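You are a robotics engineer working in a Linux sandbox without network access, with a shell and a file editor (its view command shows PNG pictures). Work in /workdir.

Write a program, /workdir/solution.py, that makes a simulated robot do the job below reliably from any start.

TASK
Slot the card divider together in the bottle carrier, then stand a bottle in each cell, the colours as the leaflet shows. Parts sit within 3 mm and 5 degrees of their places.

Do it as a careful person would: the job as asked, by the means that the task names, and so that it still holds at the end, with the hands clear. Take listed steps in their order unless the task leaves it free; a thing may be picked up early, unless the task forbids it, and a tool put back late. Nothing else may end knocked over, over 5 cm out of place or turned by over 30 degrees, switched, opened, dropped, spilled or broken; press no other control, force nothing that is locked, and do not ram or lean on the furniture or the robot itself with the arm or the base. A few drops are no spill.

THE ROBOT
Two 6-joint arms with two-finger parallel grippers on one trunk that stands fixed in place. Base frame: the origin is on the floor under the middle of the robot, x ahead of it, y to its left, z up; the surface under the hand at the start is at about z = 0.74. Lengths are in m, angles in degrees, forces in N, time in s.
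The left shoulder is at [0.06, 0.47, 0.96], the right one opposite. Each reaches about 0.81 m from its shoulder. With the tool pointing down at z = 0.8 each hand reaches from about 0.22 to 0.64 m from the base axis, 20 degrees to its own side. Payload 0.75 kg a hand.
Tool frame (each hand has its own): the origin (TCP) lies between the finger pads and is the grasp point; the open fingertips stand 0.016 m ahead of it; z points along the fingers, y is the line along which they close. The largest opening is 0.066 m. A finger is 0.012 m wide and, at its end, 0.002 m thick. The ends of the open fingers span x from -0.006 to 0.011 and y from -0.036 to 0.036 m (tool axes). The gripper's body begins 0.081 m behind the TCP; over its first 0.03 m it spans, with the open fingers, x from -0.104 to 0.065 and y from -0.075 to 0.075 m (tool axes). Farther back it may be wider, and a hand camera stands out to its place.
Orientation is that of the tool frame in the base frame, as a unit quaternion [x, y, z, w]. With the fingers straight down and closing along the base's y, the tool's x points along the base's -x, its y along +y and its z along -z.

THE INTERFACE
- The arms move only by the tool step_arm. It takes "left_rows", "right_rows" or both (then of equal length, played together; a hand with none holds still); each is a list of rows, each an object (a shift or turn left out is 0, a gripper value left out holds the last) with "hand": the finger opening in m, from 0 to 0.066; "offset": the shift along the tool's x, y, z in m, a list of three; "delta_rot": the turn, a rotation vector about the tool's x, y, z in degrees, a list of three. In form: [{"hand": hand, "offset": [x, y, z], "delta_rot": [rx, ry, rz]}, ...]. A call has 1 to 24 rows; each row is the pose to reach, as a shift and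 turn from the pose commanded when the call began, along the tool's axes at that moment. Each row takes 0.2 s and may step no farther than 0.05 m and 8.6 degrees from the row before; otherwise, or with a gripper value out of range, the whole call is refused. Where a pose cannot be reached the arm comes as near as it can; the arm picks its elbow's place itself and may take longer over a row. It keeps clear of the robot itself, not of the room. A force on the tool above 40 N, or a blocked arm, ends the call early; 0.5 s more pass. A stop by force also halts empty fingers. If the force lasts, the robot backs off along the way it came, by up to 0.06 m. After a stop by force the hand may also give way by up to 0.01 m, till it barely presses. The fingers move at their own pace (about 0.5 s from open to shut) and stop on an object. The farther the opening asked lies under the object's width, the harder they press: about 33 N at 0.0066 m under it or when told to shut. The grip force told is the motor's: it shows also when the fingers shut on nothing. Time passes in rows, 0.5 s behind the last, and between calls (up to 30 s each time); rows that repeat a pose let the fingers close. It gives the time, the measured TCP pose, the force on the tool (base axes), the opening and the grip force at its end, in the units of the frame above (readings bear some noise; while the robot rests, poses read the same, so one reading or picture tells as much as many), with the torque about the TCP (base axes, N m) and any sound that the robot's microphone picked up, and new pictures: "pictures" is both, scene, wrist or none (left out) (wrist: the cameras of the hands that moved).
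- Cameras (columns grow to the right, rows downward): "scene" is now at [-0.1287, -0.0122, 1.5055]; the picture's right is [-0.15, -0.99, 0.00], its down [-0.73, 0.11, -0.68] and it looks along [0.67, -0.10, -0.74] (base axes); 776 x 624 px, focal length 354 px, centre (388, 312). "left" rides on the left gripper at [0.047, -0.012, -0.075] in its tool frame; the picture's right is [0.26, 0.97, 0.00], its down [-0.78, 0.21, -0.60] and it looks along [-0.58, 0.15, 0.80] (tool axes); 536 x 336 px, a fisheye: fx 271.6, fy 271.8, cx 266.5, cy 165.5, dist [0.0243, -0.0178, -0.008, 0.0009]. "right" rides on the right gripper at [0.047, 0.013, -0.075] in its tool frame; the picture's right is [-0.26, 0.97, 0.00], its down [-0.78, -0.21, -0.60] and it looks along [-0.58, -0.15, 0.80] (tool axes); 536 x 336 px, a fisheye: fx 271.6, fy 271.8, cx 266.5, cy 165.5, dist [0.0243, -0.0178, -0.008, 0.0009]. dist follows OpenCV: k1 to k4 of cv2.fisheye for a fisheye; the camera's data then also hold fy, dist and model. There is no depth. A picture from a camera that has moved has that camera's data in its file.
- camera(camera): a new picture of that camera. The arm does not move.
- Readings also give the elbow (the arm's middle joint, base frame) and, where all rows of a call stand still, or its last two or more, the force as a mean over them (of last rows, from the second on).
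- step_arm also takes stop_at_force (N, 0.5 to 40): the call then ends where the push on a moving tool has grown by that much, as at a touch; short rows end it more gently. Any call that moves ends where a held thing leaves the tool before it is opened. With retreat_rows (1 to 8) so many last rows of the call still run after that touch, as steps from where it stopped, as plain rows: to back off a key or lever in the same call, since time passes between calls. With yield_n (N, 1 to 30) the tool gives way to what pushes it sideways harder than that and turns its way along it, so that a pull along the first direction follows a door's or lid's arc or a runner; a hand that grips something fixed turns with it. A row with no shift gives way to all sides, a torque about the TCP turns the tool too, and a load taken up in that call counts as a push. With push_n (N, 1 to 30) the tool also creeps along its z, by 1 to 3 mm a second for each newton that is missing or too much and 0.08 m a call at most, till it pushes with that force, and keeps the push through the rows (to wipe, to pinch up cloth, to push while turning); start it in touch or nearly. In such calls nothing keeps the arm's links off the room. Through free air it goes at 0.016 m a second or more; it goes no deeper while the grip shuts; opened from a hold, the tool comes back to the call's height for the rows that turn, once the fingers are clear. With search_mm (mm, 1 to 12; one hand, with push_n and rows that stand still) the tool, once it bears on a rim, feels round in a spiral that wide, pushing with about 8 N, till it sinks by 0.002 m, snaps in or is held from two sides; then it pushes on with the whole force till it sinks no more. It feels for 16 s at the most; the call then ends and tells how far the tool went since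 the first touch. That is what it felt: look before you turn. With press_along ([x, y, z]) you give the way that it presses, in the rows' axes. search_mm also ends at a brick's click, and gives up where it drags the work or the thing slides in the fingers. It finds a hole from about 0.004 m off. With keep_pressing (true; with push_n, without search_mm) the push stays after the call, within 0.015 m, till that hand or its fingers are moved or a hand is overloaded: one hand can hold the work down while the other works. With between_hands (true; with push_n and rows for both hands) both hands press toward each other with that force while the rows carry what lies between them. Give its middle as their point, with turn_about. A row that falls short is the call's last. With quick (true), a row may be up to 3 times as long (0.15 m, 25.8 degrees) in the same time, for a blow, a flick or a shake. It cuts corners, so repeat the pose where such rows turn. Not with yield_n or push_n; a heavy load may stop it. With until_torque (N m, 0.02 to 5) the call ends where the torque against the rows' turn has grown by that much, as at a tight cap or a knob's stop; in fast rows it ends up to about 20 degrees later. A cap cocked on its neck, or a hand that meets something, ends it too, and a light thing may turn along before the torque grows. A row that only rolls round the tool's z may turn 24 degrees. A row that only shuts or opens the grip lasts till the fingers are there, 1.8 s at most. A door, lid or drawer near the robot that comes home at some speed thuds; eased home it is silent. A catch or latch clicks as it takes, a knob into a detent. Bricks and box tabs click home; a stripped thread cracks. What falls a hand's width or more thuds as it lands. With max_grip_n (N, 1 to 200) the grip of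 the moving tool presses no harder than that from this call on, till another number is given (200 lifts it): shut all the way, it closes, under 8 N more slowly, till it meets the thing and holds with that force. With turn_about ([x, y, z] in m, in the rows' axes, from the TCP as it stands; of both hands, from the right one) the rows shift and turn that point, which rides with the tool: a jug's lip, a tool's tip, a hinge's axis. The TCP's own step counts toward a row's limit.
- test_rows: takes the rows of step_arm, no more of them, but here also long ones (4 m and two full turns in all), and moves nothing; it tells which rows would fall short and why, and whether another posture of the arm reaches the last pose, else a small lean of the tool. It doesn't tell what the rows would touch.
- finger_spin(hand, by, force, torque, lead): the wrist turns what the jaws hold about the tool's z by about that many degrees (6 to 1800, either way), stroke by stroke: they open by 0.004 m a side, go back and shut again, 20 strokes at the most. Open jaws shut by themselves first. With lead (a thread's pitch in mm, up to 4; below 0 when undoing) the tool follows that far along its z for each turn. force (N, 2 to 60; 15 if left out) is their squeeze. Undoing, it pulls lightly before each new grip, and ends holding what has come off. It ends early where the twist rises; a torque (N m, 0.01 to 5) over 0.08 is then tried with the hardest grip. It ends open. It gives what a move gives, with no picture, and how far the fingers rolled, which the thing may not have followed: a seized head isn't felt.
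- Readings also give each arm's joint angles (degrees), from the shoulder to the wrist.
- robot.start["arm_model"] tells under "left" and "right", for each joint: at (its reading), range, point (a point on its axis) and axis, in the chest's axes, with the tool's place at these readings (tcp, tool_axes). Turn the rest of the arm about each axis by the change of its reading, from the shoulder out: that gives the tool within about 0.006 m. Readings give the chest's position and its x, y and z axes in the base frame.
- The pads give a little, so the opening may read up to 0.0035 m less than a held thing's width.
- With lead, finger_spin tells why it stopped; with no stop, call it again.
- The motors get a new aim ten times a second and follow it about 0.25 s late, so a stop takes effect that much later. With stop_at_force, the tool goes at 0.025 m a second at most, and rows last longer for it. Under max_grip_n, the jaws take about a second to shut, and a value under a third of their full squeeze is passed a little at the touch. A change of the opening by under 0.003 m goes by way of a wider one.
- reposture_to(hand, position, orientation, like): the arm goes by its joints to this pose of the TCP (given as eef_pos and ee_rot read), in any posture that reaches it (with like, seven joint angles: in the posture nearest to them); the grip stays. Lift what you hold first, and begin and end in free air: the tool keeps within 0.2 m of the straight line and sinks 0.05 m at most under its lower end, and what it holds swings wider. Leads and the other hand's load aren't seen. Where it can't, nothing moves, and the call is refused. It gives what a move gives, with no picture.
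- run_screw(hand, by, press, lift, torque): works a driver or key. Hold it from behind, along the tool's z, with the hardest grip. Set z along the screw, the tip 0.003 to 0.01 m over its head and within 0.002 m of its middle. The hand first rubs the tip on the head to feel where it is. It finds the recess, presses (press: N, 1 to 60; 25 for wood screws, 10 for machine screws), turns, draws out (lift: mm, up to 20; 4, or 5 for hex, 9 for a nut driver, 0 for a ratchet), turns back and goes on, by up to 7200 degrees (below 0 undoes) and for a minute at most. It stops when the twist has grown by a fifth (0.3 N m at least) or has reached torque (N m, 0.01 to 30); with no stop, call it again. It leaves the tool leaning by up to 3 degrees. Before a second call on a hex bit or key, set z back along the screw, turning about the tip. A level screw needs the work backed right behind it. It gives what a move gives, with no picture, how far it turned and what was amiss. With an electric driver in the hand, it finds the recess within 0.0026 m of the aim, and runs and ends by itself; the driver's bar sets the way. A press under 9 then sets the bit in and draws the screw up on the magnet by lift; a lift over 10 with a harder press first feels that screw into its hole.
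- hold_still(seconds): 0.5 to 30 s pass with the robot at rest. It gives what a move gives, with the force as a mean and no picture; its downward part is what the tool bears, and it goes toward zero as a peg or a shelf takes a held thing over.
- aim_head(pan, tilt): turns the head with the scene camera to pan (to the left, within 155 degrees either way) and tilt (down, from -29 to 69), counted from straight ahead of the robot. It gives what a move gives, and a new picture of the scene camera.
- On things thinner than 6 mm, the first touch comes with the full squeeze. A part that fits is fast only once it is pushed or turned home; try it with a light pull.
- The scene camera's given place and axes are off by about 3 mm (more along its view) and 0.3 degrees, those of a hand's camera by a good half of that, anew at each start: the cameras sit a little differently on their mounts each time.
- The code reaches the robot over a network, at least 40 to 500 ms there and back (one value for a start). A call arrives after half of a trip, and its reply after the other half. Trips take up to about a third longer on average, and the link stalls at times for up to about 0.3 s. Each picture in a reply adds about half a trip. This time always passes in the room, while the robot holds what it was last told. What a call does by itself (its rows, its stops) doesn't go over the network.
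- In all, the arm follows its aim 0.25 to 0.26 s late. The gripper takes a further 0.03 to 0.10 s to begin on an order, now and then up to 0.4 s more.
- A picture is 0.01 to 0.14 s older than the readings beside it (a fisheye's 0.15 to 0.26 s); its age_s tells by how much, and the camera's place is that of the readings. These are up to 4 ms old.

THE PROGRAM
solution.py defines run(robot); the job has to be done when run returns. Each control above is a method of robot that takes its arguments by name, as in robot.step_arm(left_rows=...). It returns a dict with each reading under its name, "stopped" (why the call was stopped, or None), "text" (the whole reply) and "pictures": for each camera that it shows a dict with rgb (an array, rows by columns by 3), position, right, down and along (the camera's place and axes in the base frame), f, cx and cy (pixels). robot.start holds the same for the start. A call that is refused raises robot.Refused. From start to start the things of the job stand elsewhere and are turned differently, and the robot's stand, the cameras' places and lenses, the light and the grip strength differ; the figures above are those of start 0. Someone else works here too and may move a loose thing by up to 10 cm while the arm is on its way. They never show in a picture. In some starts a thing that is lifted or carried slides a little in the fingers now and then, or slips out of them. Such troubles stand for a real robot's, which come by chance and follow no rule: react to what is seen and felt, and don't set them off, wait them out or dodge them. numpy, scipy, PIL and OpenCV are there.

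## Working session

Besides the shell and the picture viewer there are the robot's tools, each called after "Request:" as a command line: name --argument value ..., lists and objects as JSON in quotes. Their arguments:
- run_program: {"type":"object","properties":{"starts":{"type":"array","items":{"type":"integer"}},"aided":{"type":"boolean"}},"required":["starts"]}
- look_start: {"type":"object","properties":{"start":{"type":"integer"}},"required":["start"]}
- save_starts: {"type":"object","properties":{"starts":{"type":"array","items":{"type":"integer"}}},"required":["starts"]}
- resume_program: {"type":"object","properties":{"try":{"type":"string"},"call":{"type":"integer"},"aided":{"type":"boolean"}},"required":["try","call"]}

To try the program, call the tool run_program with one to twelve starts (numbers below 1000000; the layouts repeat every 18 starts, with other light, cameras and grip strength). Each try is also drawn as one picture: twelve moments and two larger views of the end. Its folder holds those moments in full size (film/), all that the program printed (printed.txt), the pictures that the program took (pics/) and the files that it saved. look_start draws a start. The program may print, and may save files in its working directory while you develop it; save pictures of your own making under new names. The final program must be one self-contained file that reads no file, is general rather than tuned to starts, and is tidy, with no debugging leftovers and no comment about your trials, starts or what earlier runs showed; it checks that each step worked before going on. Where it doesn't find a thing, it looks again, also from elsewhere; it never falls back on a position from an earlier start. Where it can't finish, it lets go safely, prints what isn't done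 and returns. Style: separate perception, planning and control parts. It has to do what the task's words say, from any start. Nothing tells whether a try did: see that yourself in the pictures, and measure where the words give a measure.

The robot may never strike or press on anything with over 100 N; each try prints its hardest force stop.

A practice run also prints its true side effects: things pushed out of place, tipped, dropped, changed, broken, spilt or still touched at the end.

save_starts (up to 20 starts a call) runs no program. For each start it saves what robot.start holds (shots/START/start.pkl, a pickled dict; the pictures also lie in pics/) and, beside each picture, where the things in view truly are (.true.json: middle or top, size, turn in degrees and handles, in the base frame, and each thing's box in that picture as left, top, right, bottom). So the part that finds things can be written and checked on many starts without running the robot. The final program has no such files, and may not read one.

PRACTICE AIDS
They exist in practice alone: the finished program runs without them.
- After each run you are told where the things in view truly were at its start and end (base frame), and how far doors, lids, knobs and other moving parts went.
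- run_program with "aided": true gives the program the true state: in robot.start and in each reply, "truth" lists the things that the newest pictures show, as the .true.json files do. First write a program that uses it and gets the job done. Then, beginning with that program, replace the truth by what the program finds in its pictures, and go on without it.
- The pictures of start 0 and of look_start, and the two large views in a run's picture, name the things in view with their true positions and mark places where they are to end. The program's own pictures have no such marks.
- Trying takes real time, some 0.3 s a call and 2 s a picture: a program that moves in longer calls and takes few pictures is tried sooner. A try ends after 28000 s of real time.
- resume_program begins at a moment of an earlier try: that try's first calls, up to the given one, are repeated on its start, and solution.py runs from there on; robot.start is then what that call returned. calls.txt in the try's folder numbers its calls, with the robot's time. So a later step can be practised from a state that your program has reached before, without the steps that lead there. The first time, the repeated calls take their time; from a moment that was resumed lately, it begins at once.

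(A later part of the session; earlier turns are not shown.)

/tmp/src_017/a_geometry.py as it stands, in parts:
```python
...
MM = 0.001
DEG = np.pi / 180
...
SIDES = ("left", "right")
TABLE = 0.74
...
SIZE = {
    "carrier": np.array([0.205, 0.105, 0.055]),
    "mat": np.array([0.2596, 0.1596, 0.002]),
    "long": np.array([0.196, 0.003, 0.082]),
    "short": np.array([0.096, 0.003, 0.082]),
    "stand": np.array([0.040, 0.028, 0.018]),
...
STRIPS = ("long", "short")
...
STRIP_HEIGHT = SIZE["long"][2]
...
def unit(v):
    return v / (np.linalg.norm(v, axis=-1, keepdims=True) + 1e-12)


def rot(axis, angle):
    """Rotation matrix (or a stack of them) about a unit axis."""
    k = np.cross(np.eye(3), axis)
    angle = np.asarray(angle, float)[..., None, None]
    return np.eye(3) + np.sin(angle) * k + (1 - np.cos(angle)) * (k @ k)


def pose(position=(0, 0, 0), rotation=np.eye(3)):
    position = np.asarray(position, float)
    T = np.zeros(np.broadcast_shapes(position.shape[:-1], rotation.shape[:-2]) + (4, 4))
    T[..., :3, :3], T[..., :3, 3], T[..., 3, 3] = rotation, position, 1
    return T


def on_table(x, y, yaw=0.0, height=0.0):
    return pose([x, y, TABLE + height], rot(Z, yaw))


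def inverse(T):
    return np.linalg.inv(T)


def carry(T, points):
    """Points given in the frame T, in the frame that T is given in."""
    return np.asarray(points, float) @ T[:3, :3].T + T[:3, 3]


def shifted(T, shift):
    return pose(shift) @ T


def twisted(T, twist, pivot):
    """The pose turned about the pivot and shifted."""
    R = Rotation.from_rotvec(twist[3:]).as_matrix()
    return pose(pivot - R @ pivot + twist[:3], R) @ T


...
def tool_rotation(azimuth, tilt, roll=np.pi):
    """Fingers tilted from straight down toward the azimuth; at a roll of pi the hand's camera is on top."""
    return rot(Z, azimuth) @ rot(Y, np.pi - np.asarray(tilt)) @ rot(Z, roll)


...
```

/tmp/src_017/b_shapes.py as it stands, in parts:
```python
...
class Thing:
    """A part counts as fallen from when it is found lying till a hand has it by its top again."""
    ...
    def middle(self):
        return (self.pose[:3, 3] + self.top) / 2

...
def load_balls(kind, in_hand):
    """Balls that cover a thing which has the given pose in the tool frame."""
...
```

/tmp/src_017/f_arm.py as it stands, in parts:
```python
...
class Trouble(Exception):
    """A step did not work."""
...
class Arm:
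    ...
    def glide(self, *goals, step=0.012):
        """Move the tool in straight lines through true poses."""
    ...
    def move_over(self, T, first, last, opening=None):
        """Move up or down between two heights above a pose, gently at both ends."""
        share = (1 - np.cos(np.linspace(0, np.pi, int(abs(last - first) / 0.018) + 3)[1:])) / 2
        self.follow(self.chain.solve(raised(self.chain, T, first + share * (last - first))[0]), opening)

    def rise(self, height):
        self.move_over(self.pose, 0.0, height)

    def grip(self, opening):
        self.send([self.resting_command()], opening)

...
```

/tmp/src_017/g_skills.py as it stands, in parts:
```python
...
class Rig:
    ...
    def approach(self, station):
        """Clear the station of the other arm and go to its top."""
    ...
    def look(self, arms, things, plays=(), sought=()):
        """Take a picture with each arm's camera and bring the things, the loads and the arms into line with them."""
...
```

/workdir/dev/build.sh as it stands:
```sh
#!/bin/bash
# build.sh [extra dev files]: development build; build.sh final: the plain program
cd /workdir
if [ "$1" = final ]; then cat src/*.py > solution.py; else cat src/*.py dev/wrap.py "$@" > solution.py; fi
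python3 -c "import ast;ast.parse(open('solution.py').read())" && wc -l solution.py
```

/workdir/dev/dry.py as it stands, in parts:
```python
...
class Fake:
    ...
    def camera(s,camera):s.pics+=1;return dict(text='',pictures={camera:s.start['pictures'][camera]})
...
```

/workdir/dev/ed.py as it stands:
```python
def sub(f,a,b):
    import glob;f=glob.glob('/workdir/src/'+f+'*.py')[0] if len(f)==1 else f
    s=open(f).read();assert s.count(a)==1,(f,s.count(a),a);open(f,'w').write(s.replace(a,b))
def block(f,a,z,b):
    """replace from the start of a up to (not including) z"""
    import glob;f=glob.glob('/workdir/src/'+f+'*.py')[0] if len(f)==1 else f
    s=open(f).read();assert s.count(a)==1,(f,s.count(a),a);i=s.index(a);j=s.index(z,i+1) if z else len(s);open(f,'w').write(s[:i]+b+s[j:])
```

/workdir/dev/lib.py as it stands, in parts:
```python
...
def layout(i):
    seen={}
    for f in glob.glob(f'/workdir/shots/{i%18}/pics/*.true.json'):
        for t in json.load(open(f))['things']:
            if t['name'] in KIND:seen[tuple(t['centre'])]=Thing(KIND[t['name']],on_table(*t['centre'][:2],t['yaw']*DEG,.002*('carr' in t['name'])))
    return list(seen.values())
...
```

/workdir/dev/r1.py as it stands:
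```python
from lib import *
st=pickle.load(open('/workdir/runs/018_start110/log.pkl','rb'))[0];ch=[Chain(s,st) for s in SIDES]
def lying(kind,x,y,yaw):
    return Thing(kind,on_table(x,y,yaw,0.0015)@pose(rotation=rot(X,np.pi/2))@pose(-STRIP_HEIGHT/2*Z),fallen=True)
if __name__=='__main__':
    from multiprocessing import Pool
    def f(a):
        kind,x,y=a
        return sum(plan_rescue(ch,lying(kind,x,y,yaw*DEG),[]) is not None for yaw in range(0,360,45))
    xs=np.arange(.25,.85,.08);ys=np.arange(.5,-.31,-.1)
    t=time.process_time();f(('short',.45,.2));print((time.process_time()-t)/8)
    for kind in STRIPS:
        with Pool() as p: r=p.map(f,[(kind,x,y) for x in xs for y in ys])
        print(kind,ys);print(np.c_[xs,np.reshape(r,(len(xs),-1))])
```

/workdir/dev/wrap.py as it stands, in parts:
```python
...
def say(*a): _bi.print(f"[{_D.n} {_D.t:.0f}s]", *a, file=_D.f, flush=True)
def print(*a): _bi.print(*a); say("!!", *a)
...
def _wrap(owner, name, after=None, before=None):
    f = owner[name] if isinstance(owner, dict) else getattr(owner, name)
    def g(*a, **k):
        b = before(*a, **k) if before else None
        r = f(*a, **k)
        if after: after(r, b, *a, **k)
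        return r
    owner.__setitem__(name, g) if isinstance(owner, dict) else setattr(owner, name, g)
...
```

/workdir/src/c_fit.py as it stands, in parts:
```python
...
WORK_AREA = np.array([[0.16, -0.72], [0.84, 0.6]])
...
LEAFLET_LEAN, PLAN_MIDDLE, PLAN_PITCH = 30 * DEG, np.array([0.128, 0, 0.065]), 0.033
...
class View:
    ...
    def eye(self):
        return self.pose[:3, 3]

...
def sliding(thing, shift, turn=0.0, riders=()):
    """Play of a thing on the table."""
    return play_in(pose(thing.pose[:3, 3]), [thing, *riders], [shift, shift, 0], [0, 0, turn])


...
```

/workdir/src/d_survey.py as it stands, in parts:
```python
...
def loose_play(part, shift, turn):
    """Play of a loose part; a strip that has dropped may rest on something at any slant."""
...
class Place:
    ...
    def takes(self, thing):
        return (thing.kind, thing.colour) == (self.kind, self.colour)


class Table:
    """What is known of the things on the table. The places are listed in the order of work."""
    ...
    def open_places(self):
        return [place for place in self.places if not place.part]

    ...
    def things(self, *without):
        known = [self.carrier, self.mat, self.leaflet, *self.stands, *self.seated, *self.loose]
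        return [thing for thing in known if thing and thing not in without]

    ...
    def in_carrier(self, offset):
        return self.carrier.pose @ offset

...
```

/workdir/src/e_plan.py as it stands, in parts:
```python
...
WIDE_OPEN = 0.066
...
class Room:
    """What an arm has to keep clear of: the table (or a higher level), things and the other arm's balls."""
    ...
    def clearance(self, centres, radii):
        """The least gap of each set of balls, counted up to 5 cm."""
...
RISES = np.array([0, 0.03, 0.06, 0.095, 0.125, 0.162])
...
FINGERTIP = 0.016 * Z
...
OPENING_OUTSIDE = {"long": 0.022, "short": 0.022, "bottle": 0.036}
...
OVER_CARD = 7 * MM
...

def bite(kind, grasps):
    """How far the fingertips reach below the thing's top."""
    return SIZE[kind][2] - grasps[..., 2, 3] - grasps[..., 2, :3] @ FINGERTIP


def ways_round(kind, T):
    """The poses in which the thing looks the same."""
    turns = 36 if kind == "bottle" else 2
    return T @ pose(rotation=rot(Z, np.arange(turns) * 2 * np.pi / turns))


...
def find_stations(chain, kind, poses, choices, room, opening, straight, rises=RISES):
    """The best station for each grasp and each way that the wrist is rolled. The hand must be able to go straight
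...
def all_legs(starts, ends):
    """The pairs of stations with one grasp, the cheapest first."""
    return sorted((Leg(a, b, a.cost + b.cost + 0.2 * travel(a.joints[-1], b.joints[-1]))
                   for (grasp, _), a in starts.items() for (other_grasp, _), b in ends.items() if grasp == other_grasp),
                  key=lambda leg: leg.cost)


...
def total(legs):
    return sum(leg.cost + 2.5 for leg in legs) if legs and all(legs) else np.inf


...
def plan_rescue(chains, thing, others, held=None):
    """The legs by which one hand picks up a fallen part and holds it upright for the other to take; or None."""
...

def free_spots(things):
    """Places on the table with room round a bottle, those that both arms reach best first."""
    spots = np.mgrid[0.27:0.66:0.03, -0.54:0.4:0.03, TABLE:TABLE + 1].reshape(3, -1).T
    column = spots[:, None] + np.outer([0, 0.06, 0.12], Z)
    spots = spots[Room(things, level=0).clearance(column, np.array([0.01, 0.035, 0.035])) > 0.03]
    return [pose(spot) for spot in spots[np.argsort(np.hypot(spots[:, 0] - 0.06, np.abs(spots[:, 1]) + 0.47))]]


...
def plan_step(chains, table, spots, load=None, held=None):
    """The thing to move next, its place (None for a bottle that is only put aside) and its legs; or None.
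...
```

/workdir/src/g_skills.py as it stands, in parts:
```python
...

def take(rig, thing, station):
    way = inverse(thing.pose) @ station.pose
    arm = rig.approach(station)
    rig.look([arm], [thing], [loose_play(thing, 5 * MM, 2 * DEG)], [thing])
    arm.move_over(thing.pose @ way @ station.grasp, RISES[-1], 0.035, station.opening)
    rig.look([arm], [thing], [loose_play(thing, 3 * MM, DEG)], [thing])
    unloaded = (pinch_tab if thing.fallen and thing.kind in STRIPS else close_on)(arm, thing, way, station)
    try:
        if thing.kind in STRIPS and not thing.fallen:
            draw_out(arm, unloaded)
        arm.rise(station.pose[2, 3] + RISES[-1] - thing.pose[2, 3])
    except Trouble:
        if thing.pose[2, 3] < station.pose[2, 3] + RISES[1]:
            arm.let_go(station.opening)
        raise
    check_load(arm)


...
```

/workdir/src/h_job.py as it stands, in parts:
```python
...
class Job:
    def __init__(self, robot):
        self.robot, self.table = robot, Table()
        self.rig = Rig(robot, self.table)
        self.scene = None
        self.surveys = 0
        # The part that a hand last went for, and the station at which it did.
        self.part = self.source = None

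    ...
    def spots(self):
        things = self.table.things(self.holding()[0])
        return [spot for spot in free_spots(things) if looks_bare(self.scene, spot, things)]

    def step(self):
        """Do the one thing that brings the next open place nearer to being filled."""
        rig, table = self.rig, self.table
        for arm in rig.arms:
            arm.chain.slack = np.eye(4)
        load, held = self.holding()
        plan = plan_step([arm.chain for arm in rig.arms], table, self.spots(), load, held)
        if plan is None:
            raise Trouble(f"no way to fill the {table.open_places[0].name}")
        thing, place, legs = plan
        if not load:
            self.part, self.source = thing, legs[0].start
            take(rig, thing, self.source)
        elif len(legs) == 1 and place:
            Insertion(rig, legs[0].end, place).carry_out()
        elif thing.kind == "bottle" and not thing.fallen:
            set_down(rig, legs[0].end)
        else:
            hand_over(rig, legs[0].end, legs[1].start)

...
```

```bash
cd /workdir && rm -rf /tmp/src_022 && cp -r src /tmp/src_022 && cd dev && cat > /tmp/e.py <<'E'
from ed import *
sub('e','''def bite(kind, grasps):''','''def presses_on_card():
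    """As grasps_for: the fingertips just over the middle of a lying strip."""
    azimuths, tilts = np.mgrid[0:360:30, 10:56:15].reshape(2, -1) * DEG
    face = pose([0, -OVER_CARD, STRIP_HEIGHT / 2], rot(X, np.pi / 2))
    return face @ pose(rotation=tool_rotation(azimuths, tilts)) @ pose(-FINGERTIP), (tilts / DEG / 30) ** 2


def bite(kind, grasps):''')
sub('e','''def free_spots(things):''','''def slides(strip, others):
    """The poses to which a lying strip can slide without running into anything; first those that are near, have room
    round them and lie toward the robot."""
    normal = strip.pose[:3, 1] * np.copysign(1, strip.pose[2, 1])
    sinking = Z * (TABLE + SIZE[strip.kind][1] / 2 - strip.middle[2])
    flattening = unit(np.cross(normal, Z)) * np.arccos(min(normal[2], 1))
    balls, rated = load_balls(strip.kind, np.eye(4)), []
    for length, azimuth in itertools.product((0.04, 0.07, 0.11, 0.16, 0.22), np.arange(24) * 15 * DEG):
        twist = np.r_[rot(Z, azimuth) @ X * length + sinking, flattening]
        poses = [twisted(strip.pose, share * twist, strip.middle) for share in np.linspace(0, 1, 12)]
        centres = np.array([carry(T, balls[:, :3]) for T in poses])
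        gaps = np.transpose([Room([other], level=0).clearance(centres, balls[:, 3]) for other in others])
        in_area = ((centres[-1, :, :2] > WORK_AREA[0]) & (centres[-1, :, :2] < WORK_AREA[1])).all()
        if in_area and gaps[-1].min() > 0 and (gaps > np.minimum(gaps[0], 0) - MM).all():
            rated.append((length + twist[0] / 2 - 3 * min(gaps[-1].min(), 0.03), poses[-1]))
    return [T for _, T in sorted(rated, key=lambda pair: pair[0])]


def plan_drag(chains, strip, others):
    """The leg by which a hand draws a lying strip over the table to where it can be picked up; or None."""
    def stations(chain, T):
        return find_stations(chain, strip.kind, ways_round(strip.kind, T), presses_on_card(), Room(others),
                             OPENING_OUTSIDE[strip.kind], RISES[1])

    starts = {chain: stations(chain, strip.pose) for chain in chains}
    for goal in slides(strip, others) if any(starts.values()) else ():
        legs = [leg for chain in chains for leg in all_legs(starts[chain], stations(chain, goal))]
        if legs and total(plan_rescue(chains, replace(strip, pose=goal), others)) < 20:
            return min(legs, key=lambda leg: leg.cost)
    return None


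def free_spots(things):''')
sub('g','''def take(rig, thing, station):
    way = inverse(thing.pose) @ station.pose
    arm = rig.approach(station)
    rig.look([arm], [thing], [loose_play(thing, 5 * MM, 2 * DEG)], [thing])
    arm.move_over(thing.pose @ way @ station.grasp, RISES[-1], 0.035, station.opening)
    rig.look([arm], [thing], [loose_play(thing, 3 * MM, DEG)], [thing])
''','''def reach_for(rig, thing, station):
    """Come down to just over a thing, looking at it on the way. Gives the arm, and the `way` that close_on takes."""
    way = inverse(thing.pose) @ station.pose
    arm = rig.approach(station)
    rig.look([arm], [thing], [loose_play(thing, 5 * MM, 2 * DEG)], [thing])
    arm.move_over(thing.pose @ way @ station.grasp, RISES[-1], 0.035, station.opening)
    rig.look([arm], [thing], [loose_play(thing, 3 * MM, DEG)], [thing])
    return arm, way


def drag(rig, strip, leg):
    """Press the fingertips on a lying strip, draw it over the table, and see that it has come along."""
    arm, way = reach_for(rig, strip, leg.start)
    pressing = shifted(leg.start.grasp, (OVER_CARD + 5 * MM) * Y)
    arm.glide(strip.pose @ way @ pressing, leg.end.pose @ pressing, step=4 * MM)
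    strip.pose = leg.end.pose
    arm.rise(RISES[-1])
    arm.grip(WIDE_OPEN)
    rig.look([arm], [strip], [sliding(strip, 8 * MM, 6 * DEG)], [strip])


def take(rig, thing, station):
    arm, way = reach_for(rig, thing, station)
''')
sub('h','''        plan = plan_step([arm.chain for arm in rig.arms], table, self.spots(), load, held)
        if plan is None:
            raise Trouble(f"no way to fill the {table.open_places[0].name}")
''','''        plan = plan_step([arm.chain for arm in rig.arms], table, self.spots(), load, held)
        if plan is None:
            if load or not self.draw_clear():
                raise Trouble(f"no way to fill the {table.open_places[0].name}")
            return
''')
sub('h','''    def step(self):''','''    def draw_clear(self):
        """Draw a strip that lies where no hand can pick it up to a better place. Whether there was a way."""
        for part in self.table.loose:
            if part.fallen and part.kind in STRIPS and self.table.open_places[0].takes(part):
                leg = plan_drag([arm.chain for arm in self.rig.arms], part, self.table.things(part))
                if leg:
                    self.part = part
                    drag(self.rig, part, leg)
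                    return True
        return False

    def step(self):''')
E
python3 /tmp/e.py 2>&1 || PYTHONPATH=. python3 /tmp/e.py; grep -n "WORK_AREA =" ../src/*.py; grep -n -A8 "^def sliding" ../src/*.py
cat > r2.py <<'E'
from r1 import *
def scene(cx,cy):
    car=Thing('carrier',on_table(cx,cy,-np.pi/2,.002))
    return [car,Thing('mat',on_table(cx,cy,-np.pi/2)),Thing('leaflet',on_table(cx+.27,cy,-np.pi/2,.008)@pose(rotation=rot(X,-LEAFLET_LEAN))),Thing('stand',on_table(cx+.125,cy+.28,np.pi/2))]+[Thing('stand',on_table(cx-.015,cy+d)) for d in (.2,.27,.34)]
if __name__=='__main__':
    o=scene(.515,-.05)
    for yaw in (62,242):
        s=lying('short',.436,.17,yaw*DEG);t=time.process_time()
        print(s.pose[:3,3],total(plan_rescue(ch,s,o)));l=plan_drag(ch,s,o)
        g=replace(s,pose=l.end.pose);print(g.middle*1000,l.cost,l.start.chain.side,l.start.joints[0]/DEG,l.end.joints[0]/DEG,total(plan_rescue(ch,g,o)),time.process_time()-t)
E
OMP_NUM_THREADS=1 python3 r2.py
```

```text
Traceback (most recent call last):
  File "/tmp/e.py", line 1, in <module>
    from ed import *
ModuleNotFoundError: No module named 'ed'
../src/c_fit.py:17:WORK_AREA = np.array([[0.16, -0.72], [0.84, 0.6]])
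../src/c_fit.py:274:def sliding(thing, shift, turn=0.0, riders=()):
../src/c_fit.py-275-    """Play of a thing on the table."""
../src/c_fit.py-276-    return play_in(pose(thing.pose[:3, 3]), [thing, *riders], [shift, shift, 0], [0, 0, turn])
../src/c_fit.py-277-
../src/c_fit.py-278-
../src/c_fit.py-279-def fit(views, things, plays, others=()):
../src/c_fit.py-280-    """Move things and views within their play till the things' outlines lie on the pictures' edges."""
../src/c_fit.py-281-    pivot, hiders = things[0].top, list({*things, *others})
../src/c_fit.py-282-    ends = np.cumsum([play.spread.shape[1] for play in plays])
[0.4  0.19 0.74] 9.462902284100652
[396.  170.  741.5] 2.6081386923365475 left [-41.67  37.57  94.38  10.48  41.26 128.86] [-45.26  33.65 102.36  12.01  37.78 123.63] 9.490458337869999 1.747983133
[0.47 0.15 0.74] inf
[396.  170.  741.5] 2.608138692336497 left [-41.67  37.57  94.38  10.48  41.26 128.86] [-45.26  33.65 102.36  12.01  37.78 123.63] 9.266811411317622 1.3279508669999998
```

```bash
cd /workdir && grep -n "aim_head\|stopp" runs/022_start205/calls.txt | head; cat > dev/x/r205.py <<'E'
_fc = Job.find_carrier
def _find(job):
    _fc(job); t = job.table
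    if not t.seated:
        for p in t.places[:3]: p.part = Thing(p.kind, t.in_carrier(p.offset))
        cx, cy = t.carrier.pose[:2, 3] - [.001, .004]
        t.stands = [Thing('stand', on_table(cx + .125, cy + .28, np.pi / 2))] + [Thing('stand', on_table(cx - .015, cy + d)) for d in (.2, .27, .34)]
        job.surveys = 1; t.places = t.places[:4]
Job.find_carrier = _find
MOST_TROUBLES = 2
_ts = Table.take_stock
def _stock(t, *a):
    short = t.places; t.places = short + t.cells; _ts(t, *a); t.places = short
Table.take_stock = _stock
E
cat >> dev/wrap.py <<'E'
_wrap(globals(), "plan_drag", lambda r, b, c, s, o: say("DRAG %.1fs" % (_tm.process_time() - b), s.middle / MM, "normal", s.pose[:3, 1], r and (r.start.chain.side, replace(s, pose=r.end.pose).middle / MM, r.cost)), lambda *a: _tm.process_time())
E
dev/build.sh dev/x/r205.py
cat > dev/r3.py <<'E'
from r2 import *
from multiprocessing import Pool
def f(k):
    rng=np.random.default_rng(k);L=layout(k);car=next(t for t in L if t.kind=='carrier');cx,cy=car.pose[:2,3];o=scene(cx,cy)+[t for t in L if t.kind=='bottle']
    kind='long' if k%4==0 else 'short'
    if kind=='long':o+=[t for t in L if t.kind=='short']
    while 1:
        s=lying(kind,cx+rng.uniform(-.15,.2),cy+rng.uniform(.0,.42),rng.uniform(0,6.3))
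        b=carry(s.pose,[[x,0,z] for x in np.linspace(-.5,.5,21)*SIZE[kind][0] for z in np.linspace(0,.082,11)])
        if Room([t for t in o],level=0).clearance(b,np.zeros(len(b)))>0:break
    t=time.process_time();c=total(plan_rescue(ch,s,o));l=None
    if c>15:l=plan_drag(ch,s,o)
    return kind,s.middle[:2],round(c,1),l and round(l.cost,1),l and round(np.linalg.norm(replace(s,pose=l.end.pose).middle-s.middle),2),round(time.process_time()-t,1),len(slides(s,o)) if c>15 else 0
with Pool() as p:R=p.map(f,range(120))
for r in R:
    if r[2]>15:print(*r)
print(sum(r[2]<=15 for r in R),sum(r[2]<np.inf for r in R),sum(r[2]<np.inf or bool(r[3]) for r in R))
E
cd dev; OMP_NUM_THREADS=1 timeout 570 python3 r3.py
```

```text
5:5 12.2 s aim_head
163:163 354.7 s aim_head
245:245 549.0 s aim_head
274:274 624.1 s aim_head
303:303 705.3 s aim_head
333:333 787.8 s aim_head
362:362 870.7 s aim_head
390:390 945.8 s aim_head
2370 solution.py
long [0.32 0.34] 15.3 3.3 0.04 3.7 8
short [0.65 0.12] inf 10.5 0.04 0.9 36
long [0.65 0.15] 16.2 11.3 0.04 3.1 27
short [0.76 0.32] inf 15.8 0.04 1.2 29
short [0.7  0.04] inf None None 0.0 27
short [0.71 0.22] inf 9.0 0.07 3.4 34
long [0.72 0.04] inf None None 0.0 40
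short [0.56 0.24] inf 2.5 0.04 1.1 39
short [0.63 0.06] inf 11.2 0.07 1.1 30
short [0.68 0.13] inf None None 0.0 33
short [0.66 0.03] inf None None 0.0 27
short [0.65 0.2 ] 17.3 4.7 0.04 1.6 44
long [0.66 0.34] 15.2 3.2 0.04 3.1 49
short [0.76 0.44] inf 8.8 0.04 1.0 45
short [0.69 0.18] inf 9.1 0.07 1.2 22
long [ 0.65 -0.03] 23.4 None None 1.2 3
short [ 0.68 -0.02] inf None None 0.0 25
long [0.71 0.21] inf None None 0.6 15
long [0.75 0.42] 19.5 None None 1.1 31
long [0.7  0.17] inf None None 0.5 2
short [0.68 0.19] inf 8.1 0.04 1.4 42
long [0.35 0.27] 15.9 3.1 0.04 3.0 27
short [0.66 0.09] 18.7 9.5 0.04 1.7 31
long [0.6  0.41] 15.1 2.4 0.04 3.1 37
short [0.72 0.12] inf None None 0.0 30
short [0.71 0.16] inf None None 0.7 31
short [ 0.69 -0.02] inf None None 0.0 30
long [ 0.64 -0.03] inf None None 1.4 36
short [0.63 0.12] inf 5.0 0.04 1.0 35
long [0.63 0.25] 16.0 3.0 0.04 3.0 51
short [0.65 0.16] inf 8.0 0.07 1.1 28
long [0.71 0.32] 15.6 7.2 0.04 2.9 48
short [0.66 0.23] inf None None 1.3 28
short [0.65 0.1 ] inf 8.8 0.04 1.1 36
short [0.66 0.02] inf None None 0.0 4
short [0.69 0.17] inf None None 0.8 26
short [0.76 0.35] inf 11.2 0.04 1.7 31
short [ 0.67 -0.05] inf None None 0.0 34
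82 93 105
```

Request:
resume_program --try "022_start205" --call 163 --aided true

```text
start 205: the program ran to its end; ended at 355 s after 0 calls; force stops 0; side effects: none; picture: runs/023_start205/film.png
truly, at the start (base frame, m): long divider strip middle [0.64, 0.23, 0.781], turned -90.0 degrees; short divider strip middle [0.5, 0.15, 0.781], turned 0.0 degrees; short divider strip middle [0.5, 0.22, 0.781], turned 0.0 degrees; short divider strip middle [0.5, 0.29, 0.781], turned 0.0 degrees; miniature bottle middle [0.249, -0.348, 0.809], turned -130.0 degrees; miniature bottle middle [0.572, -0.562, 0.809], turned 137.0 degrees; miniature bottle middle [0.324, -0.54, 0.809], turned 123.0 degrees; miniature bottle middle [0.626, -0.171, 0.809], turned -13.0 degrees; miniature bottle middle [0.391, -0.132, 0.809], turned -117.0 degrees; miniature bottle middle [0.595, -0.369, 0.809], turned -168.0 degrees; miniature bottle middle [0.448, -0.258, 0.809], turned 130.0 degrees; miniature bottle middle [0.305, -0.227, 0.809], turned -77.0 degrees; bottle carrier middle [0.515, -0.05, 0.769], turned -90.0 degrees
truly, at the end (base frame, m): long divider strip middle [0.515, -0.046, 0.787], turned -90.0 degrees; short divider strip middle [0.515, -0.047, 0.787], turned 180.0 degrees; short divider strip middle [0.436, 0.17, 0.741], turned 62.0 degrees; short divider strip middle [0.5, 0.29, 0.781], turned 0.0 degrees; miniature bottle middle [0.249, -0.348, 0.809], turned -130.0 degrees; miniature bottle middle [0.572, -0.562, 0.809], turned 137.0 degrees; miniature bottle middle [0.324, -0.54, 0.809], turned 123.0 degrees; miniature bottle middle [0.626, -0.171, 0.809], turned -13.0 degrees; miniature bottle middle [0.391, -0.132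, 0.809], turned -117.0 degrees; miniature bottle middle [0.595, -0.369, 0.809], turned -168.0 degrees; miniature bottle middle [0.448, -0.258, 0.809], turned 130.0 degrees; miniature bottle middle [0.305, -0.227, 0.809], turned -77.0 degrees
CRASH Traceback (most recent call last):
  File "solution.py", line 2351, in run
    try: _run(_Rec(robot))
         ~~~~^^^^^^^^^^^^^
  File "solution.py", line 2280, in run
    job = Job(robot)
  File "solution.py", line 2321, in g
    r = f(*a, **k)
  File "solution.py", line 2108, in __init__
    self.rig = Rig(robot, self.table)
               ~~~^^^^^^^^^^^^^^^^^^^
  File "solution.py", line 1752, in __init__
    self.arms = [Arm(robot, side) for side in SIDES]
                 ~~~^^^^^^^^^^^^^
  File "solution.py", line 1631, in __init__
    self.calibration = Calibration(self.chain, self.q, robot.start["pictures"][side])
                                                       ~~~~~~~~~~~~~~~~~~~~~~~^^^^^^
KeyError: 'left'
```

```bash
cd /workdir && R=$(ls -d runs/* | tail -1); grep -n -A22 "DRAG" $R/trace.txt | cut -c1-230 | head -60
```

```text
(no output)
```

```bash
cd /workdir && cat > dev/x/resumed.py <<'E'
_run5 = run
def run(robot):
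    for s in SIDES: robot.start.setdefault("pictures", {})[s] = robot.camera(camera=s)["pictures"][s]
    _run5(robot)
E
sed -n 135,175p src/a_geometry.py; grep -n -A22 "^class Calibration" src/c_fit.py; dev/build.sh dev/x/r205.py dev/x/resumed.py
```

```text
    the hand's camera on its mount. `slack` is what these left unexplained in the last picture.
    """

    UPPER_ARM = np.array([0.05955, 0.0, 0.3])
    FOREARM = 0.3
    HAND = 0.1997
    ERROR_SPREAD = np.r_[np.array([2, 1.5, 2, 3.5, 3, 4, 0.01, 0.1, 0.3, 0.3, 0.3, 0.3]) * DEG,
                         [8 * MM] * 3, [1.3 * MM] * 3, [0.2 * DEG] * 3]

    def __init__(self, side, start):
        model = start["arm_model"][side]
        limits = np.delete(model["range"], 2, axis=0) * DEG
        self.side = side
        self.signs = np.array([-1, 1, 1, -1, 1, -1]) if model["axis"][0][2] < 0 else np.ones(6)
        self.low, self.high = limits.T
        self.shoulder = np.array(model["point"][1]) + np.round(start["chest position"], 3)
        self.errors = np.zeros(len(self.ERROR_SPREAD))
        self.slack = np.eye(4)

    def links(self, q):
        """Elbow, wrist and the rotations of the six links."""
        rotations = [rot(Z, q[..., 0])]
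        for k, axis in enumerate((Y, Y, Z, Y, Z), 1):
            rotations.append(rotations[-1] @ rot(axis, q[..., k]))
        elbow = self.shoulder + rotations[1] @ self.UPPER_ARM
        return elbow, elbow + rotations[2][..., 2] * self.FOREARM, rotations

    def read_pose(self, q):
        _, wrist, rotations = self.links(q)
        return pose(wrist + rotations[5][..., 2] * self.HAND, rotations[5])

    def gravity(self, q, burden=0.0):
        """Torque about each joint of the arm's weight and of a weight in the fingers."""
        elbow, wrist, R = self.links(q)
        weights = [(1, 7.8, self.shoulder + R[1] @ [0.02, 0, 0.21]), (2, 2.9, elbow + R[2] @ [0, 0, 0.105]),
                   (3, 3.9, elbow + R[2] @ [0, 0, 0.25]), (4, 1.1, wrist + R[4] @ [0, 0, 0.047]),
                   (5, 5.9, wrist + R[5] @ [-0.024, 0, 0.11]), (5, burden, wrist + R[5] @ [0, 0, self.HAND])]
        origins = [self.shoulder, self.shoulder, elbow, wrist, wrist, wrist]
        axes = [R[k][..., column] for k, column in enumerate((2, 1, 1, 2, 1, 2))]
        torque = np.zeros(q.shape)
        for joint, (link, weight, centre) in itertools.product(range(1, 6), weights):
365:class Calibration:
366-    """Learns an arm's errors from pictures in which its camera's pose was found."""
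367-
368-    SCATTER = np.diag(np.r_[[0.8 * MM] * 3, [0.15 * DEG] * 3] ** 2)
369-
370-    def __init__(self, chain, q, picture):
371-        self.chain = chain
372-        self.given_mount = inverse(chain.read_pose(q)) @ frame_of(picture)
373-        self.lens = Lens(picture, self.given_mount)
374-        self.covariance = np.diag(chain.ERROR_SPREAD ** 2)
375-        self.sightings = []
376-
377-    def mount(self, errors):
378-        return self.given_mount @ pose(errors[..., 15:18], Rotation.from_rotvec(errors[..., 18:21]).as_matrix())
379-
380-    def camera_pose(self, q, errors):
381-        return self.chain.modelled_pose(q, errors) @ self.mount(errors)
382-
383-    def slopes(self, q, pivot):
384-        """The camera's pose, and its twist about the pivot for each error."""
385-        errors = self.chain.errors
386-        T = self.camera_pose(q, errors)
387-        D = self.camera_pose(q, errors + 1e-6 * np.eye(len(errors))) @ inverse(T) - np.eye(4)
2374 solution.py
```

Request:
resume_program --try "022_start205" --call 245 --aided true

```text
start 205: the program ran to its end; ended at 937 s after 162 calls; force stops 0; side effects: none; picture: runs/024_start205/film.png
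truly, at the start (base frame, m): long divider strip middle [0.64, 0.23, 0.781], turned -90.0 degrees; short divider strip middle [0.5, 0.15, 0.781], turned 0.0 degrees; short divider strip middle [0.5, 0.22, 0.781], turned 0.0 degrees; short divider strip middle [0.5, 0.29, 0.781], turned 0.0 degrees; miniature bottle middle [0.249, -0.348, 0.809], turned -130.0 degrees; miniature bottle middle [0.572, -0.562, 0.809], turned 137.0 degrees; miniature bottle middle [0.324, -0.54, 0.809], turned 123.0 degrees; miniature bottle middle [0.626, -0.171, 0.809], turned -13.0 degrees; miniature bottle middle [0.391, -0.132, 0.809], turned -117.0 degrees; miniature bottle middle [0.595, -0.369, 0.809], turned -168.0 degrees; miniature bottle middle [0.448, -0.258, 0.809], turned 130.0 degrees; miniature bottle middle [0.305, -0.227, 0.809], turned -77.0 degrees; bottle carrier middle [0.515, -0.05, 0.769], turned -90.0 degrees
truly, at the end (base frame, m): long divider strip middle [0.529, -0.038, 0.787], turned -90.0 degrees; short divider strip middle [0.529, -0.039, 0.787], turned 180.0 degrees; short divider strip middle [0.436, 0.17, 0.741], turned 62.0 degrees; short divider strip middle [0.523, -0.089, 0.825], turned -180.0 degrees; miniature bottle middle [0.249, -0.348, 0.809], turned -130.0 degrees; miniature bottle middle [0.572, -0.562, 0.809], turned 137.0 degrees; miniature bottle middle [0.324, -0.54, 0.809], turned 123.0 degrees; miniature bottle middle [0.626, -0.171, 0.809], turned -13.0 degrees; miniature bottle middle [0.391, -0.132, 0.809], turned -117.0 degrees; miniature bottle middle [0.595, -0.369, 0.809], turned -168.0 degrees; miniature bottle middle [0.448, -0.258, 0.809], turned 130.0 degrees; miniature bottle middle [0.305, -0.227, 0.809], turned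 -77.0 degrees
Trouble: the left hand missed the short strip.
Trouble: the left hand missed the short strip.
Trouble: the left hand missed the short strip.
Not done: nothing sits in the left slot.
```

```bash
cd /workdir && R=$(ls -d runs/* | tail -1); grep -n -A22 "DRAG" $R/trace.txt | cut -c1-230 | head -60
```

```text
(no output)
```

```bash
cd /workdir && R=runs/024_start205; grep -n "PLAN\|PARTS\|!!\|short strip\|grip" $R/trace.txt | cut -c1-220 | head -50
```

```text
38:[58 667s] PARTS 5.0s 17
46:[58 667s] PLAN 0.7s ('short strip', array([473.9, 159. , 742.1]), 'left slot', [('left', 80, 4.3), ('right', 35, 0.4)])
48:[61 698s]   look True short strip [0.9] err[1.6 0.1 0.6] lean 89.4/90 moved [-0.1  0.   0.   0.   0.   0. ] [ 1.  -0.4 -0.6  0.6 -0.4 -0. ]
50:[64 703s]   look True short strip [0.84] err[ 1.5 -0.3  1.4] lean 89.8/90 moved [-0.1  0.2 -0.2  0.   0.  -0. ] [-0.1 -0.4  0.9 -0.1 -0.5  0. ]
56:[70 714s]     grip l 0.0 0.0 e [ 0.1 -0.  -0.1 -0.  -0.1  0. ] F [-0.2, 0.5, 0.0]
57:[71 715s]     grip l 0.054 0.0538 e [ 0.2 -0.2  0.  -0.1 -0.   0. ] F [2.1, -1.0, -0.3]
58:[71 715s] !! Trouble: the left hand missed the short strip.
61:[77 726s]   look True carrier [0.97] true[0.529, -0.039]-90 off[0.4 7.3 0.5] | long strip [0.86] err[ 0.  -1.  -0.5] lean 0.0/0 | short strip [0.57] err[ 0.   0.  -0.5] lean 0.0/0 | short strip [0.37] err[  5.8   0.  
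77:[99 769s] PARTS 4.0s 7
86:[99 769s] PLAN 1.1s ('short strip', array([473.5, 158.6, 741.4]), 'left slot', [('left', 90, 4.2), ('right', 35, 0.3)])
88:[102 795s]   look True short strip [0.9] err[ 1.4  0.6 -0.3] lean 89.6/90 moved [-0.1 -0.   0.  -0.   0.   0. ] [ 1.1  0.5 -0.5 -0.2  0.   0.1]
90:[105 799s]   look True short strip [0.83] err[1.2 0.2 0.6] lean 90.2/90 moved [-0.   0.1 -0.2  0.   0.  -0. ] [-0.2 -0.3  0.8 -0.7 -0.3  0.1]
96:[111 810s]     grip l 0.0 0.0003 e [-1.   0.9 -1.1  0.3  0.3  0.1] F [-1.8, 1.7, -0.6]
97:[112 812s]     grip l 0.054 0.0537 e [ 0.6 -0.5  0.6 -0.1 -0.1 -0. ] F [-0.2, -0.1, -0.8]
98:[112 812s] !! Trouble: the left hand missed the short strip.
101:[118 823s]   look True carrier [0.97] true[0.529, -0.039]-90 off[0.4 7.3 0.5] | long strip [0.87] err[ 0.  -1.  -0.5] lean 0.0/0 | short strip [0.57] err[ 0.   0.  -0.5] lean 0.0/0 | short strip [0.37] err[  5.8   0.
117:[142 878s] PARTS 3.3s 7
126:[142 878s] PLAN 1.1s ('short strip', array([473.6, 158.4, 742.1]), 'left slot', [('left', 80, 4.3), ('right', 35, 0.3)])
128:[146 910s]   look True short strip [0.89] err[ 1.4 -0.3 -0.2] lean 89.6/90 moved [-0.1 -0.   0.   0.   0.   0. ] [ 1.2  0.1 -1.4  0.  -0.5  0.1]
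130:[149 915s]   look True short strip [0.84] err[ 1.1 -0.3  0.5] lean 90.1/90 moved [ 0.   0.  -0.1  0.   0.  -0. ] [-0.3 -0.   0.7 -0.2 -0.5  0.1]
136:[155 926s]     grip l 0.0 0.0 e [-0.9  0.4 -0.5  0.   0.1  0. ] F [0.0, 0.4, 0.0]
137:[156 927s]     grip l 0.054 0.0539 e [ 0.4 -0.4  0.1 -0.1 -0.1 -0. ] F [1.0, -0.8, -0.4]
138:[156 927s] !! Trouble: the left hand missed the short strip.
141:[160 937s] !! Not done: nothing sits in the left slot.
```

View /workdir/runs/024_start205/film.png

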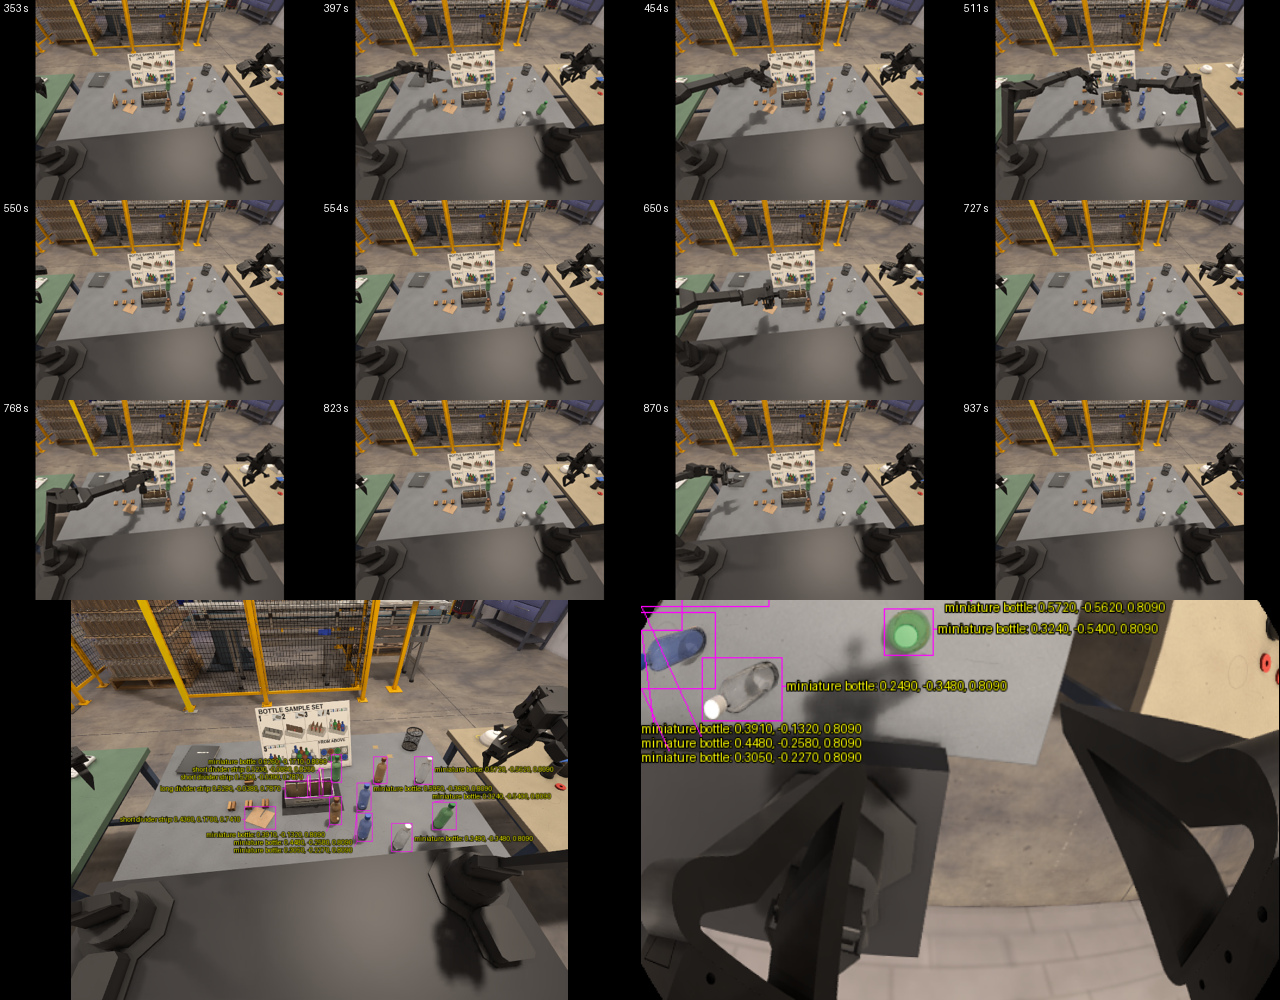

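```bash
cd /workdir && sed -n 51,56p runs/024_start205/trace.txt | cut -c1-200; cd dev && cat > /tmp/e.py <<'E'
from ed import *
sub('h','''        if plan is None:
            if load or not self.draw_clear():
                raise Trouble(f"no way to fill the {table.open_places[0].name}")
            return
''','''        rescue_failed = self.source and self.part.fallen
        if not load and (plan is None or rescue_failed) and self.draw_clear():
            return
        if plan is None:
            raise Trouble(f"no way to fill the {table.open_places[0].name}")
''')
sub('h','''                    self.part = part
''','''                    self.part, self.source = part, None
''')
sub('h','''        # The part that a hand last went for, and the station at which it did.
''','''        # The part that a hand last went for and, if that was to take it, the station at which it did.
''')
sub('/workdir/dev/x/r205.py','t.carrier.pose[:2, 3] - [.001, .004]','.515, -.05')
E
PYTHONPATH=. python3 /tmp/e.py; cd ..; dev/build.sh dev/x/r205.py dev/x/resumed.py
```

```text
[65 705s]     mv l 5 [462.1 133.2 765.5] e [-0.2 -0.2  7.3  0.1 -0.  -0.1] F [-5.7, 4.1, 11.3] q [-41.  43.  82.   2.  46. 161.]
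[66 706s]     mv l 3 [462.1 133.3 764.4] e [-0.1 -0.2  8.2 -0.  -0.1  0.4] F [-7.6, 4.0, 13.8] q [-41.  43.  82.   2.  46. 161.]
[67 708s]     mv l 2 [462.1 133.4 763.4] e [-0.1 -0.5  9.3 -0.  -0.1  0.4] F [-8.3, 5.1, 14.9] q [-41.  43.  82.   2.  46. 161.]
[68 709s]     mv l 2 [462.1 133.5 762.3] e [ 0.1 -0.6 10.2 -0.1 -0.1  0.4] F [-8.9, 5.3, 18.7] q [-41.  43.  82.   2.  46. 161.]
[69 712s]     mv l 13 [446.2 141.7 755.5] e [ 3.8 -2.9 10.6 -0.6 -1.  -0.4] F [1.4, -0.4, 0.1] q [-42.  41.  87.   3.  41. 161.]
[70 714s]     grip l 0.0 0.0 e [ 0.1 -0.  -0.1 -0.  -0.1  0. ] F [-0.2, 0.5, 0.0]
2375 solution.py
```

Request:
resume_program --try "022_start205" --call 245 --aided true

```text
start 205: the program ran to its end; ended at 962 s after 183 calls; force stops 0; side effects: none; picture: runs/025_start205/film.png
truly, at the start (base frame, m): long divider strip middle [0.64, 0.23, 0.781], turned -90.0 degrees; short divider strip middle [0.5, 0.15, 0.781], turned 0.0 degrees; short divider strip middle [0.5, 0.22, 0.781], turned 0.0 degrees; short divider strip middle [0.5, 0.29, 0.781], turned 0.0 degrees; miniature bottle middle [0.249, -0.348, 0.809], turned -130.0 degrees; miniature bottle middle [0.572, -0.562, 0.809], turned 137.0 degrees; miniature bottle middle [0.324, -0.54, 0.809], turned 123.0 degrees; miniature bottle middle [0.626, -0.171, 0.809], turned -13.0 degrees; miniature bottle middle [0.391, -0.132, 0.809], turned -117.0 degrees; miniature bottle middle [0.595, -0.369, 0.809], turned -168.0 degrees; miniature bottle middle [0.448, -0.258, 0.809], turned 130.0 degrees; miniature bottle middle [0.305, -0.227, 0.809], turned -77.0 degrees; bottle carrier middle [0.515, -0.05, 0.769], turned -90.0 degrees
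truly, at the end (base frame, m): long divider strip middle [0.529, -0.039, 0.787], turned -90.0 degrees; short divider strip middle [0.53, -0.039, 0.787], turned 180.0 degrees; short divider strip middle [0.529, 0.011, 0.787], turned 180.0 degrees; short divider strip middle [0.523, -0.089, 0.825], turned 180.0 degrees; miniature bottle middle [0.249, -0.348, 0.809], turned -130.0 degrees; miniature bottle middle [0.572, -0.562, 0.809], turned 137.0 degrees; miniature bottle middle [0.324, -0.54, 0.809], turned 123.0 degrees; miniature bottle middle [0.626, -0.171, 0.809], turned -13.0 degrees; miniature bottle middle [0.391, -0.132, 0.809], turned -117.0 degrees; miniature bottle middle [0.595, -0.369, 0.809], turned -168.0 degrees; miniature bottle middle [0.448, -0.258, 0.809], turned 130.0 degrees; miniature bottle middle [0.305, -0.227, 0.809], turned -77.0 degrees
Trouble: the left arm stopped: stopped in row 10 (left hand): the held thing left the tool; the commanded pose is now the measured one.
Done: the divider and all bottles are in place.
```

```bash
cd /workdir && R=$(ls -d runs/* | tail -1); grep -n -A22 "DRAG" $R/trace.txt | cut -c1-200 | head -36
```

```text
47:[58 667s] DRAG 1.0s [437.4 178.1 742.5] normal [0. 0. 1.] ('left', array([398.8, 167.8, 741.5]), np.float64(2.4043893452463547))
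48-[59 700s]     mv l 9 [435.  178.1 927.3] e [ 1.   0.6  0.5  0.1 -0.2  0.3] F [3.0, -3.1, -0.2] q [-41.  22.  86.   5.  65. 131.]
49-[61 701s]   look True short strip [0.91] err[ 1.4 -0.6  1.7] lean 89.8/90 moved [-0.1  0.1 -0.1  0.   0.   0. ] [ 1.  -0.9  0.6  0.9 -0.9 -0.3]
50-[62 704s]     mv l 9 [435.6 176.8 800.9] e [ 0.1 -0.   0.5 -0.1  0.  -0.4] F [1.0, -0.6, 1.0] q [-41.  33.  94.   9.  46. 128.]
51-[64 705s]   look True short strip [0.89] err[ 1.3 -1.7  1.3] lean 89.9/90 moved [-0.1  0.3 -0.   0.   0.  -0. ] [-0.  -1.1 -0.4  0.1 -0.1  0.1]
52-[65 711s]     mv l 23 [396.  167.7 752.3] e [ 6.5  0.4  6.9 -0.4 -1.1  0.1] F [3.3, -1.7, 1.5] q [-45.  35. 101.  12.  37. 119.]
53-[66 714s]     mv l 11 [402.6 168.1 921.2] e [-1.  -0.3 -0.6 -0.2 -0.   0.1] F [-0.6, -0.8, -1.9] q [-45.  18.  93.   7.  61. 125.]
54-[67 716s]     grip l 0.066 0.0661 e [ 1.  -1.   0.8 -0.2 -0.3 -0.3] F [1.8, -0.9, 0.6]
55-[69 717s]   look True short strip [0.93] err[ 1.4 -1.1  0. ] lean 90.0/90 moved [-0.3  0.1 -0.4 -0.   0.   0. ] [10.1  1.7  0.  -0.  -0.   1.3]
56-[69 717s] PLAN 1.0s ('short strip', array([445.2, 150.3, 741.5]), 'left slot', [('left', 90, 3.6), ('right', 35, 0.4)])
57-[70 721s]     mv l 7 [435.3 123.9 926.5] e [ 0.1 -0.9 -0.3  0.3  0.2 -0. ] F [-3.9, 2.6, -0.5] q [-43.  34.  65.  -2.  81. 160.]
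58-[72 722s]   look True short strip [0.92] err[ 1.7 -0.8 -0.2] lean 89.9/90 moved [-0. -0.  0. -0.  0. -0.] [ 0.3  0.3 -0.2  0.2  0.   0.2]
59-[73 725s]     mv l 9 [435.7 124.2 799.2] e [ 0.5  0.4  0.3  0.2  0.1 -0. ] F [0.2, 0.5, 0.5] q [-43.  43.  75.  -1.  63. 160.]
60-[75 726s]   look True short strip [0.89] err[ 1.2 -0.9  0.4] lean 90.2/90 moved [ 0.1  0.  -0.1  0.   0.  -0. ] [-0.5 -0.1  0.6 -0.3 -0.3  0. ]
61-[76 729s]     mv l 5 [435.2 124.2 765.1] e [-0.9  0.2  0.2 -0.1 -0.1 -0.2] F [0.6, -0.3, 0.6] q [-43.  46.  77.  -1.  57. 160.]
62-[77 730s]     mv l 4 [435.5 124.2 765.1] e [-0.8  0.5  0.9  0.2  0.  -0.1] F [-2.2, 1.6, 1.7] q [-43.  46.  76.  -1.  58. 160.]
63-[78 732s]     mv l 4 [435.7 124.  764.8] e [-0.5 -0.8  0.5 -0.1  0.  -0. ] F [-2.5, 0.6, 0.8] q [-43.  46.  76.  -2.  57. 160.]
64-[79 734s]     mv l 4 [435.7 124.4 764.7] e [ 0.5 -1.   2.4 -0.4 -0.5 -0.1] F [0.2, -0.2, 0.4] q [-43.  46.  76.  -1.  57. 160.]
65-[80 736s]     mv l 11 [419.1 132.2 755. ] e [ 1.5 -0.2  0.8  0.2 -0.1 -0.2] F [3.8, -2.1, -2.4] q [-43.  45.  82.  -1.  54. 160.]
66-[81 738s]     grip l 0.0 0.0447 e [-0.5  0.4  0.3  0.1  0.1 -0. ] F [-0.2, 1.1, 0.1]
67-[82 741s] STOP/SOUND stopped in row 10 (left hand): the held thing left the tool; the commanded pose is now the measured one []
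68-[82 741s] !! Trouble: the left arm stopped: stopped in row 10 (left hand): the held thing left the tool; the commanded pose is now the measured one.
69-[83 742s]     grip l 0.016 0.0162 e [-0.1  0.1  0.1  0.   0.  -0. ] F [-0.8, 1.2, -0.2]
--
98:[113 800s] DRAG 1.4s [407.4 167.9 741.9] normal [ 0. -0.  1.] ('left', array([367.4, 167.9, 741.5]), np.float64(2.5643131760991307))
99-[114 828s]     mv l 12 [407.3 170.4 926.7] e [ 0.8 -0.3 -1.3 -0.   0.2 -0.2] F [3.4, -3.3, -0.2] q [ -38.   20.   90.   -9.   65. -131.]
100-[116 830s]   look True short strip [0.92] err[ 1.  -0.9  0.5] lean 89.7/90 moved [-0.   0.1 -0.   0.   0.  -0. ] [ 0.6 -0.7  0.1 -1.1  0.5  0. ]
101-[117 833s]     mv l 9 [408.1 170.1 799.8] e [-0.6  1.   0.2  0.   0.1 -0.1] F [-0.1, -0.7, 1.1] q [ -37.   31.   98.  -13.   45. -126.]
102-[119 834s]   look True short strip [0.89] err[ 0.9 -1.2  0.8] lean 90.5/90 moved [-0.1  0.1 -0.1  0.   0.   0. ] [-0.1 -0.3  0.3  0.  -1.  -0.1]
103-[120 840s]     mv l 23 [367.2 170.6 752.3] e [ 7.8 -0.2  6.5 -1.1 -1.1  0.3] F [4.0, -1.9, 3.2] q [ -41.   32.  107.  -15.   33. -127.]
104-[121 843s]     mv l 11 [375.  170.5 920.8] e [-1.5  0.3 -1.   0.2  0.1 -0.2] F [0.3, -0.8, -1.6] q [ -41.   14.   99.  -10.   58. -134.]
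105-[122 844s]     grip l 0.066 0.0659 e [ 0.8 -0.5 -0.6 -0.2 -0.3  0. ] F [1.5, -1.3, 0.5]
106-[124 846s]   look True short strip [0.93] err[ 0.9 -0.2  0. ] lean 90.0/90 moved [-0.3  0.1 -0.1  0.   0.   0. ] [12.6 -1.   0.  -0.  -0.  -0. ]
107-[124 846s] PLAN 1.2s ('short strip', array([416.6, 148.4, 741.5]), 'left slot', [('left', 90, 3.6), ('right', 35, 0.4)])
108-[126 858s]     mv l 45 [406.7 122.1 926.5] e [ 0.  -0.3  0.1  0.3  0.1  0.1] F [-2.6, 3.7, -0.2] q [-45.  30.  72.  -1.  78. 158.]
109-[128 860s]   look True short strip [0.92] err[ 1.4  0.3 -0.7] lean 89.7/90 moved [-0. -0.  0. -0.  0.  0.] [ 0.5  0.5 -0.7  0.4  0.1  0.1]
```

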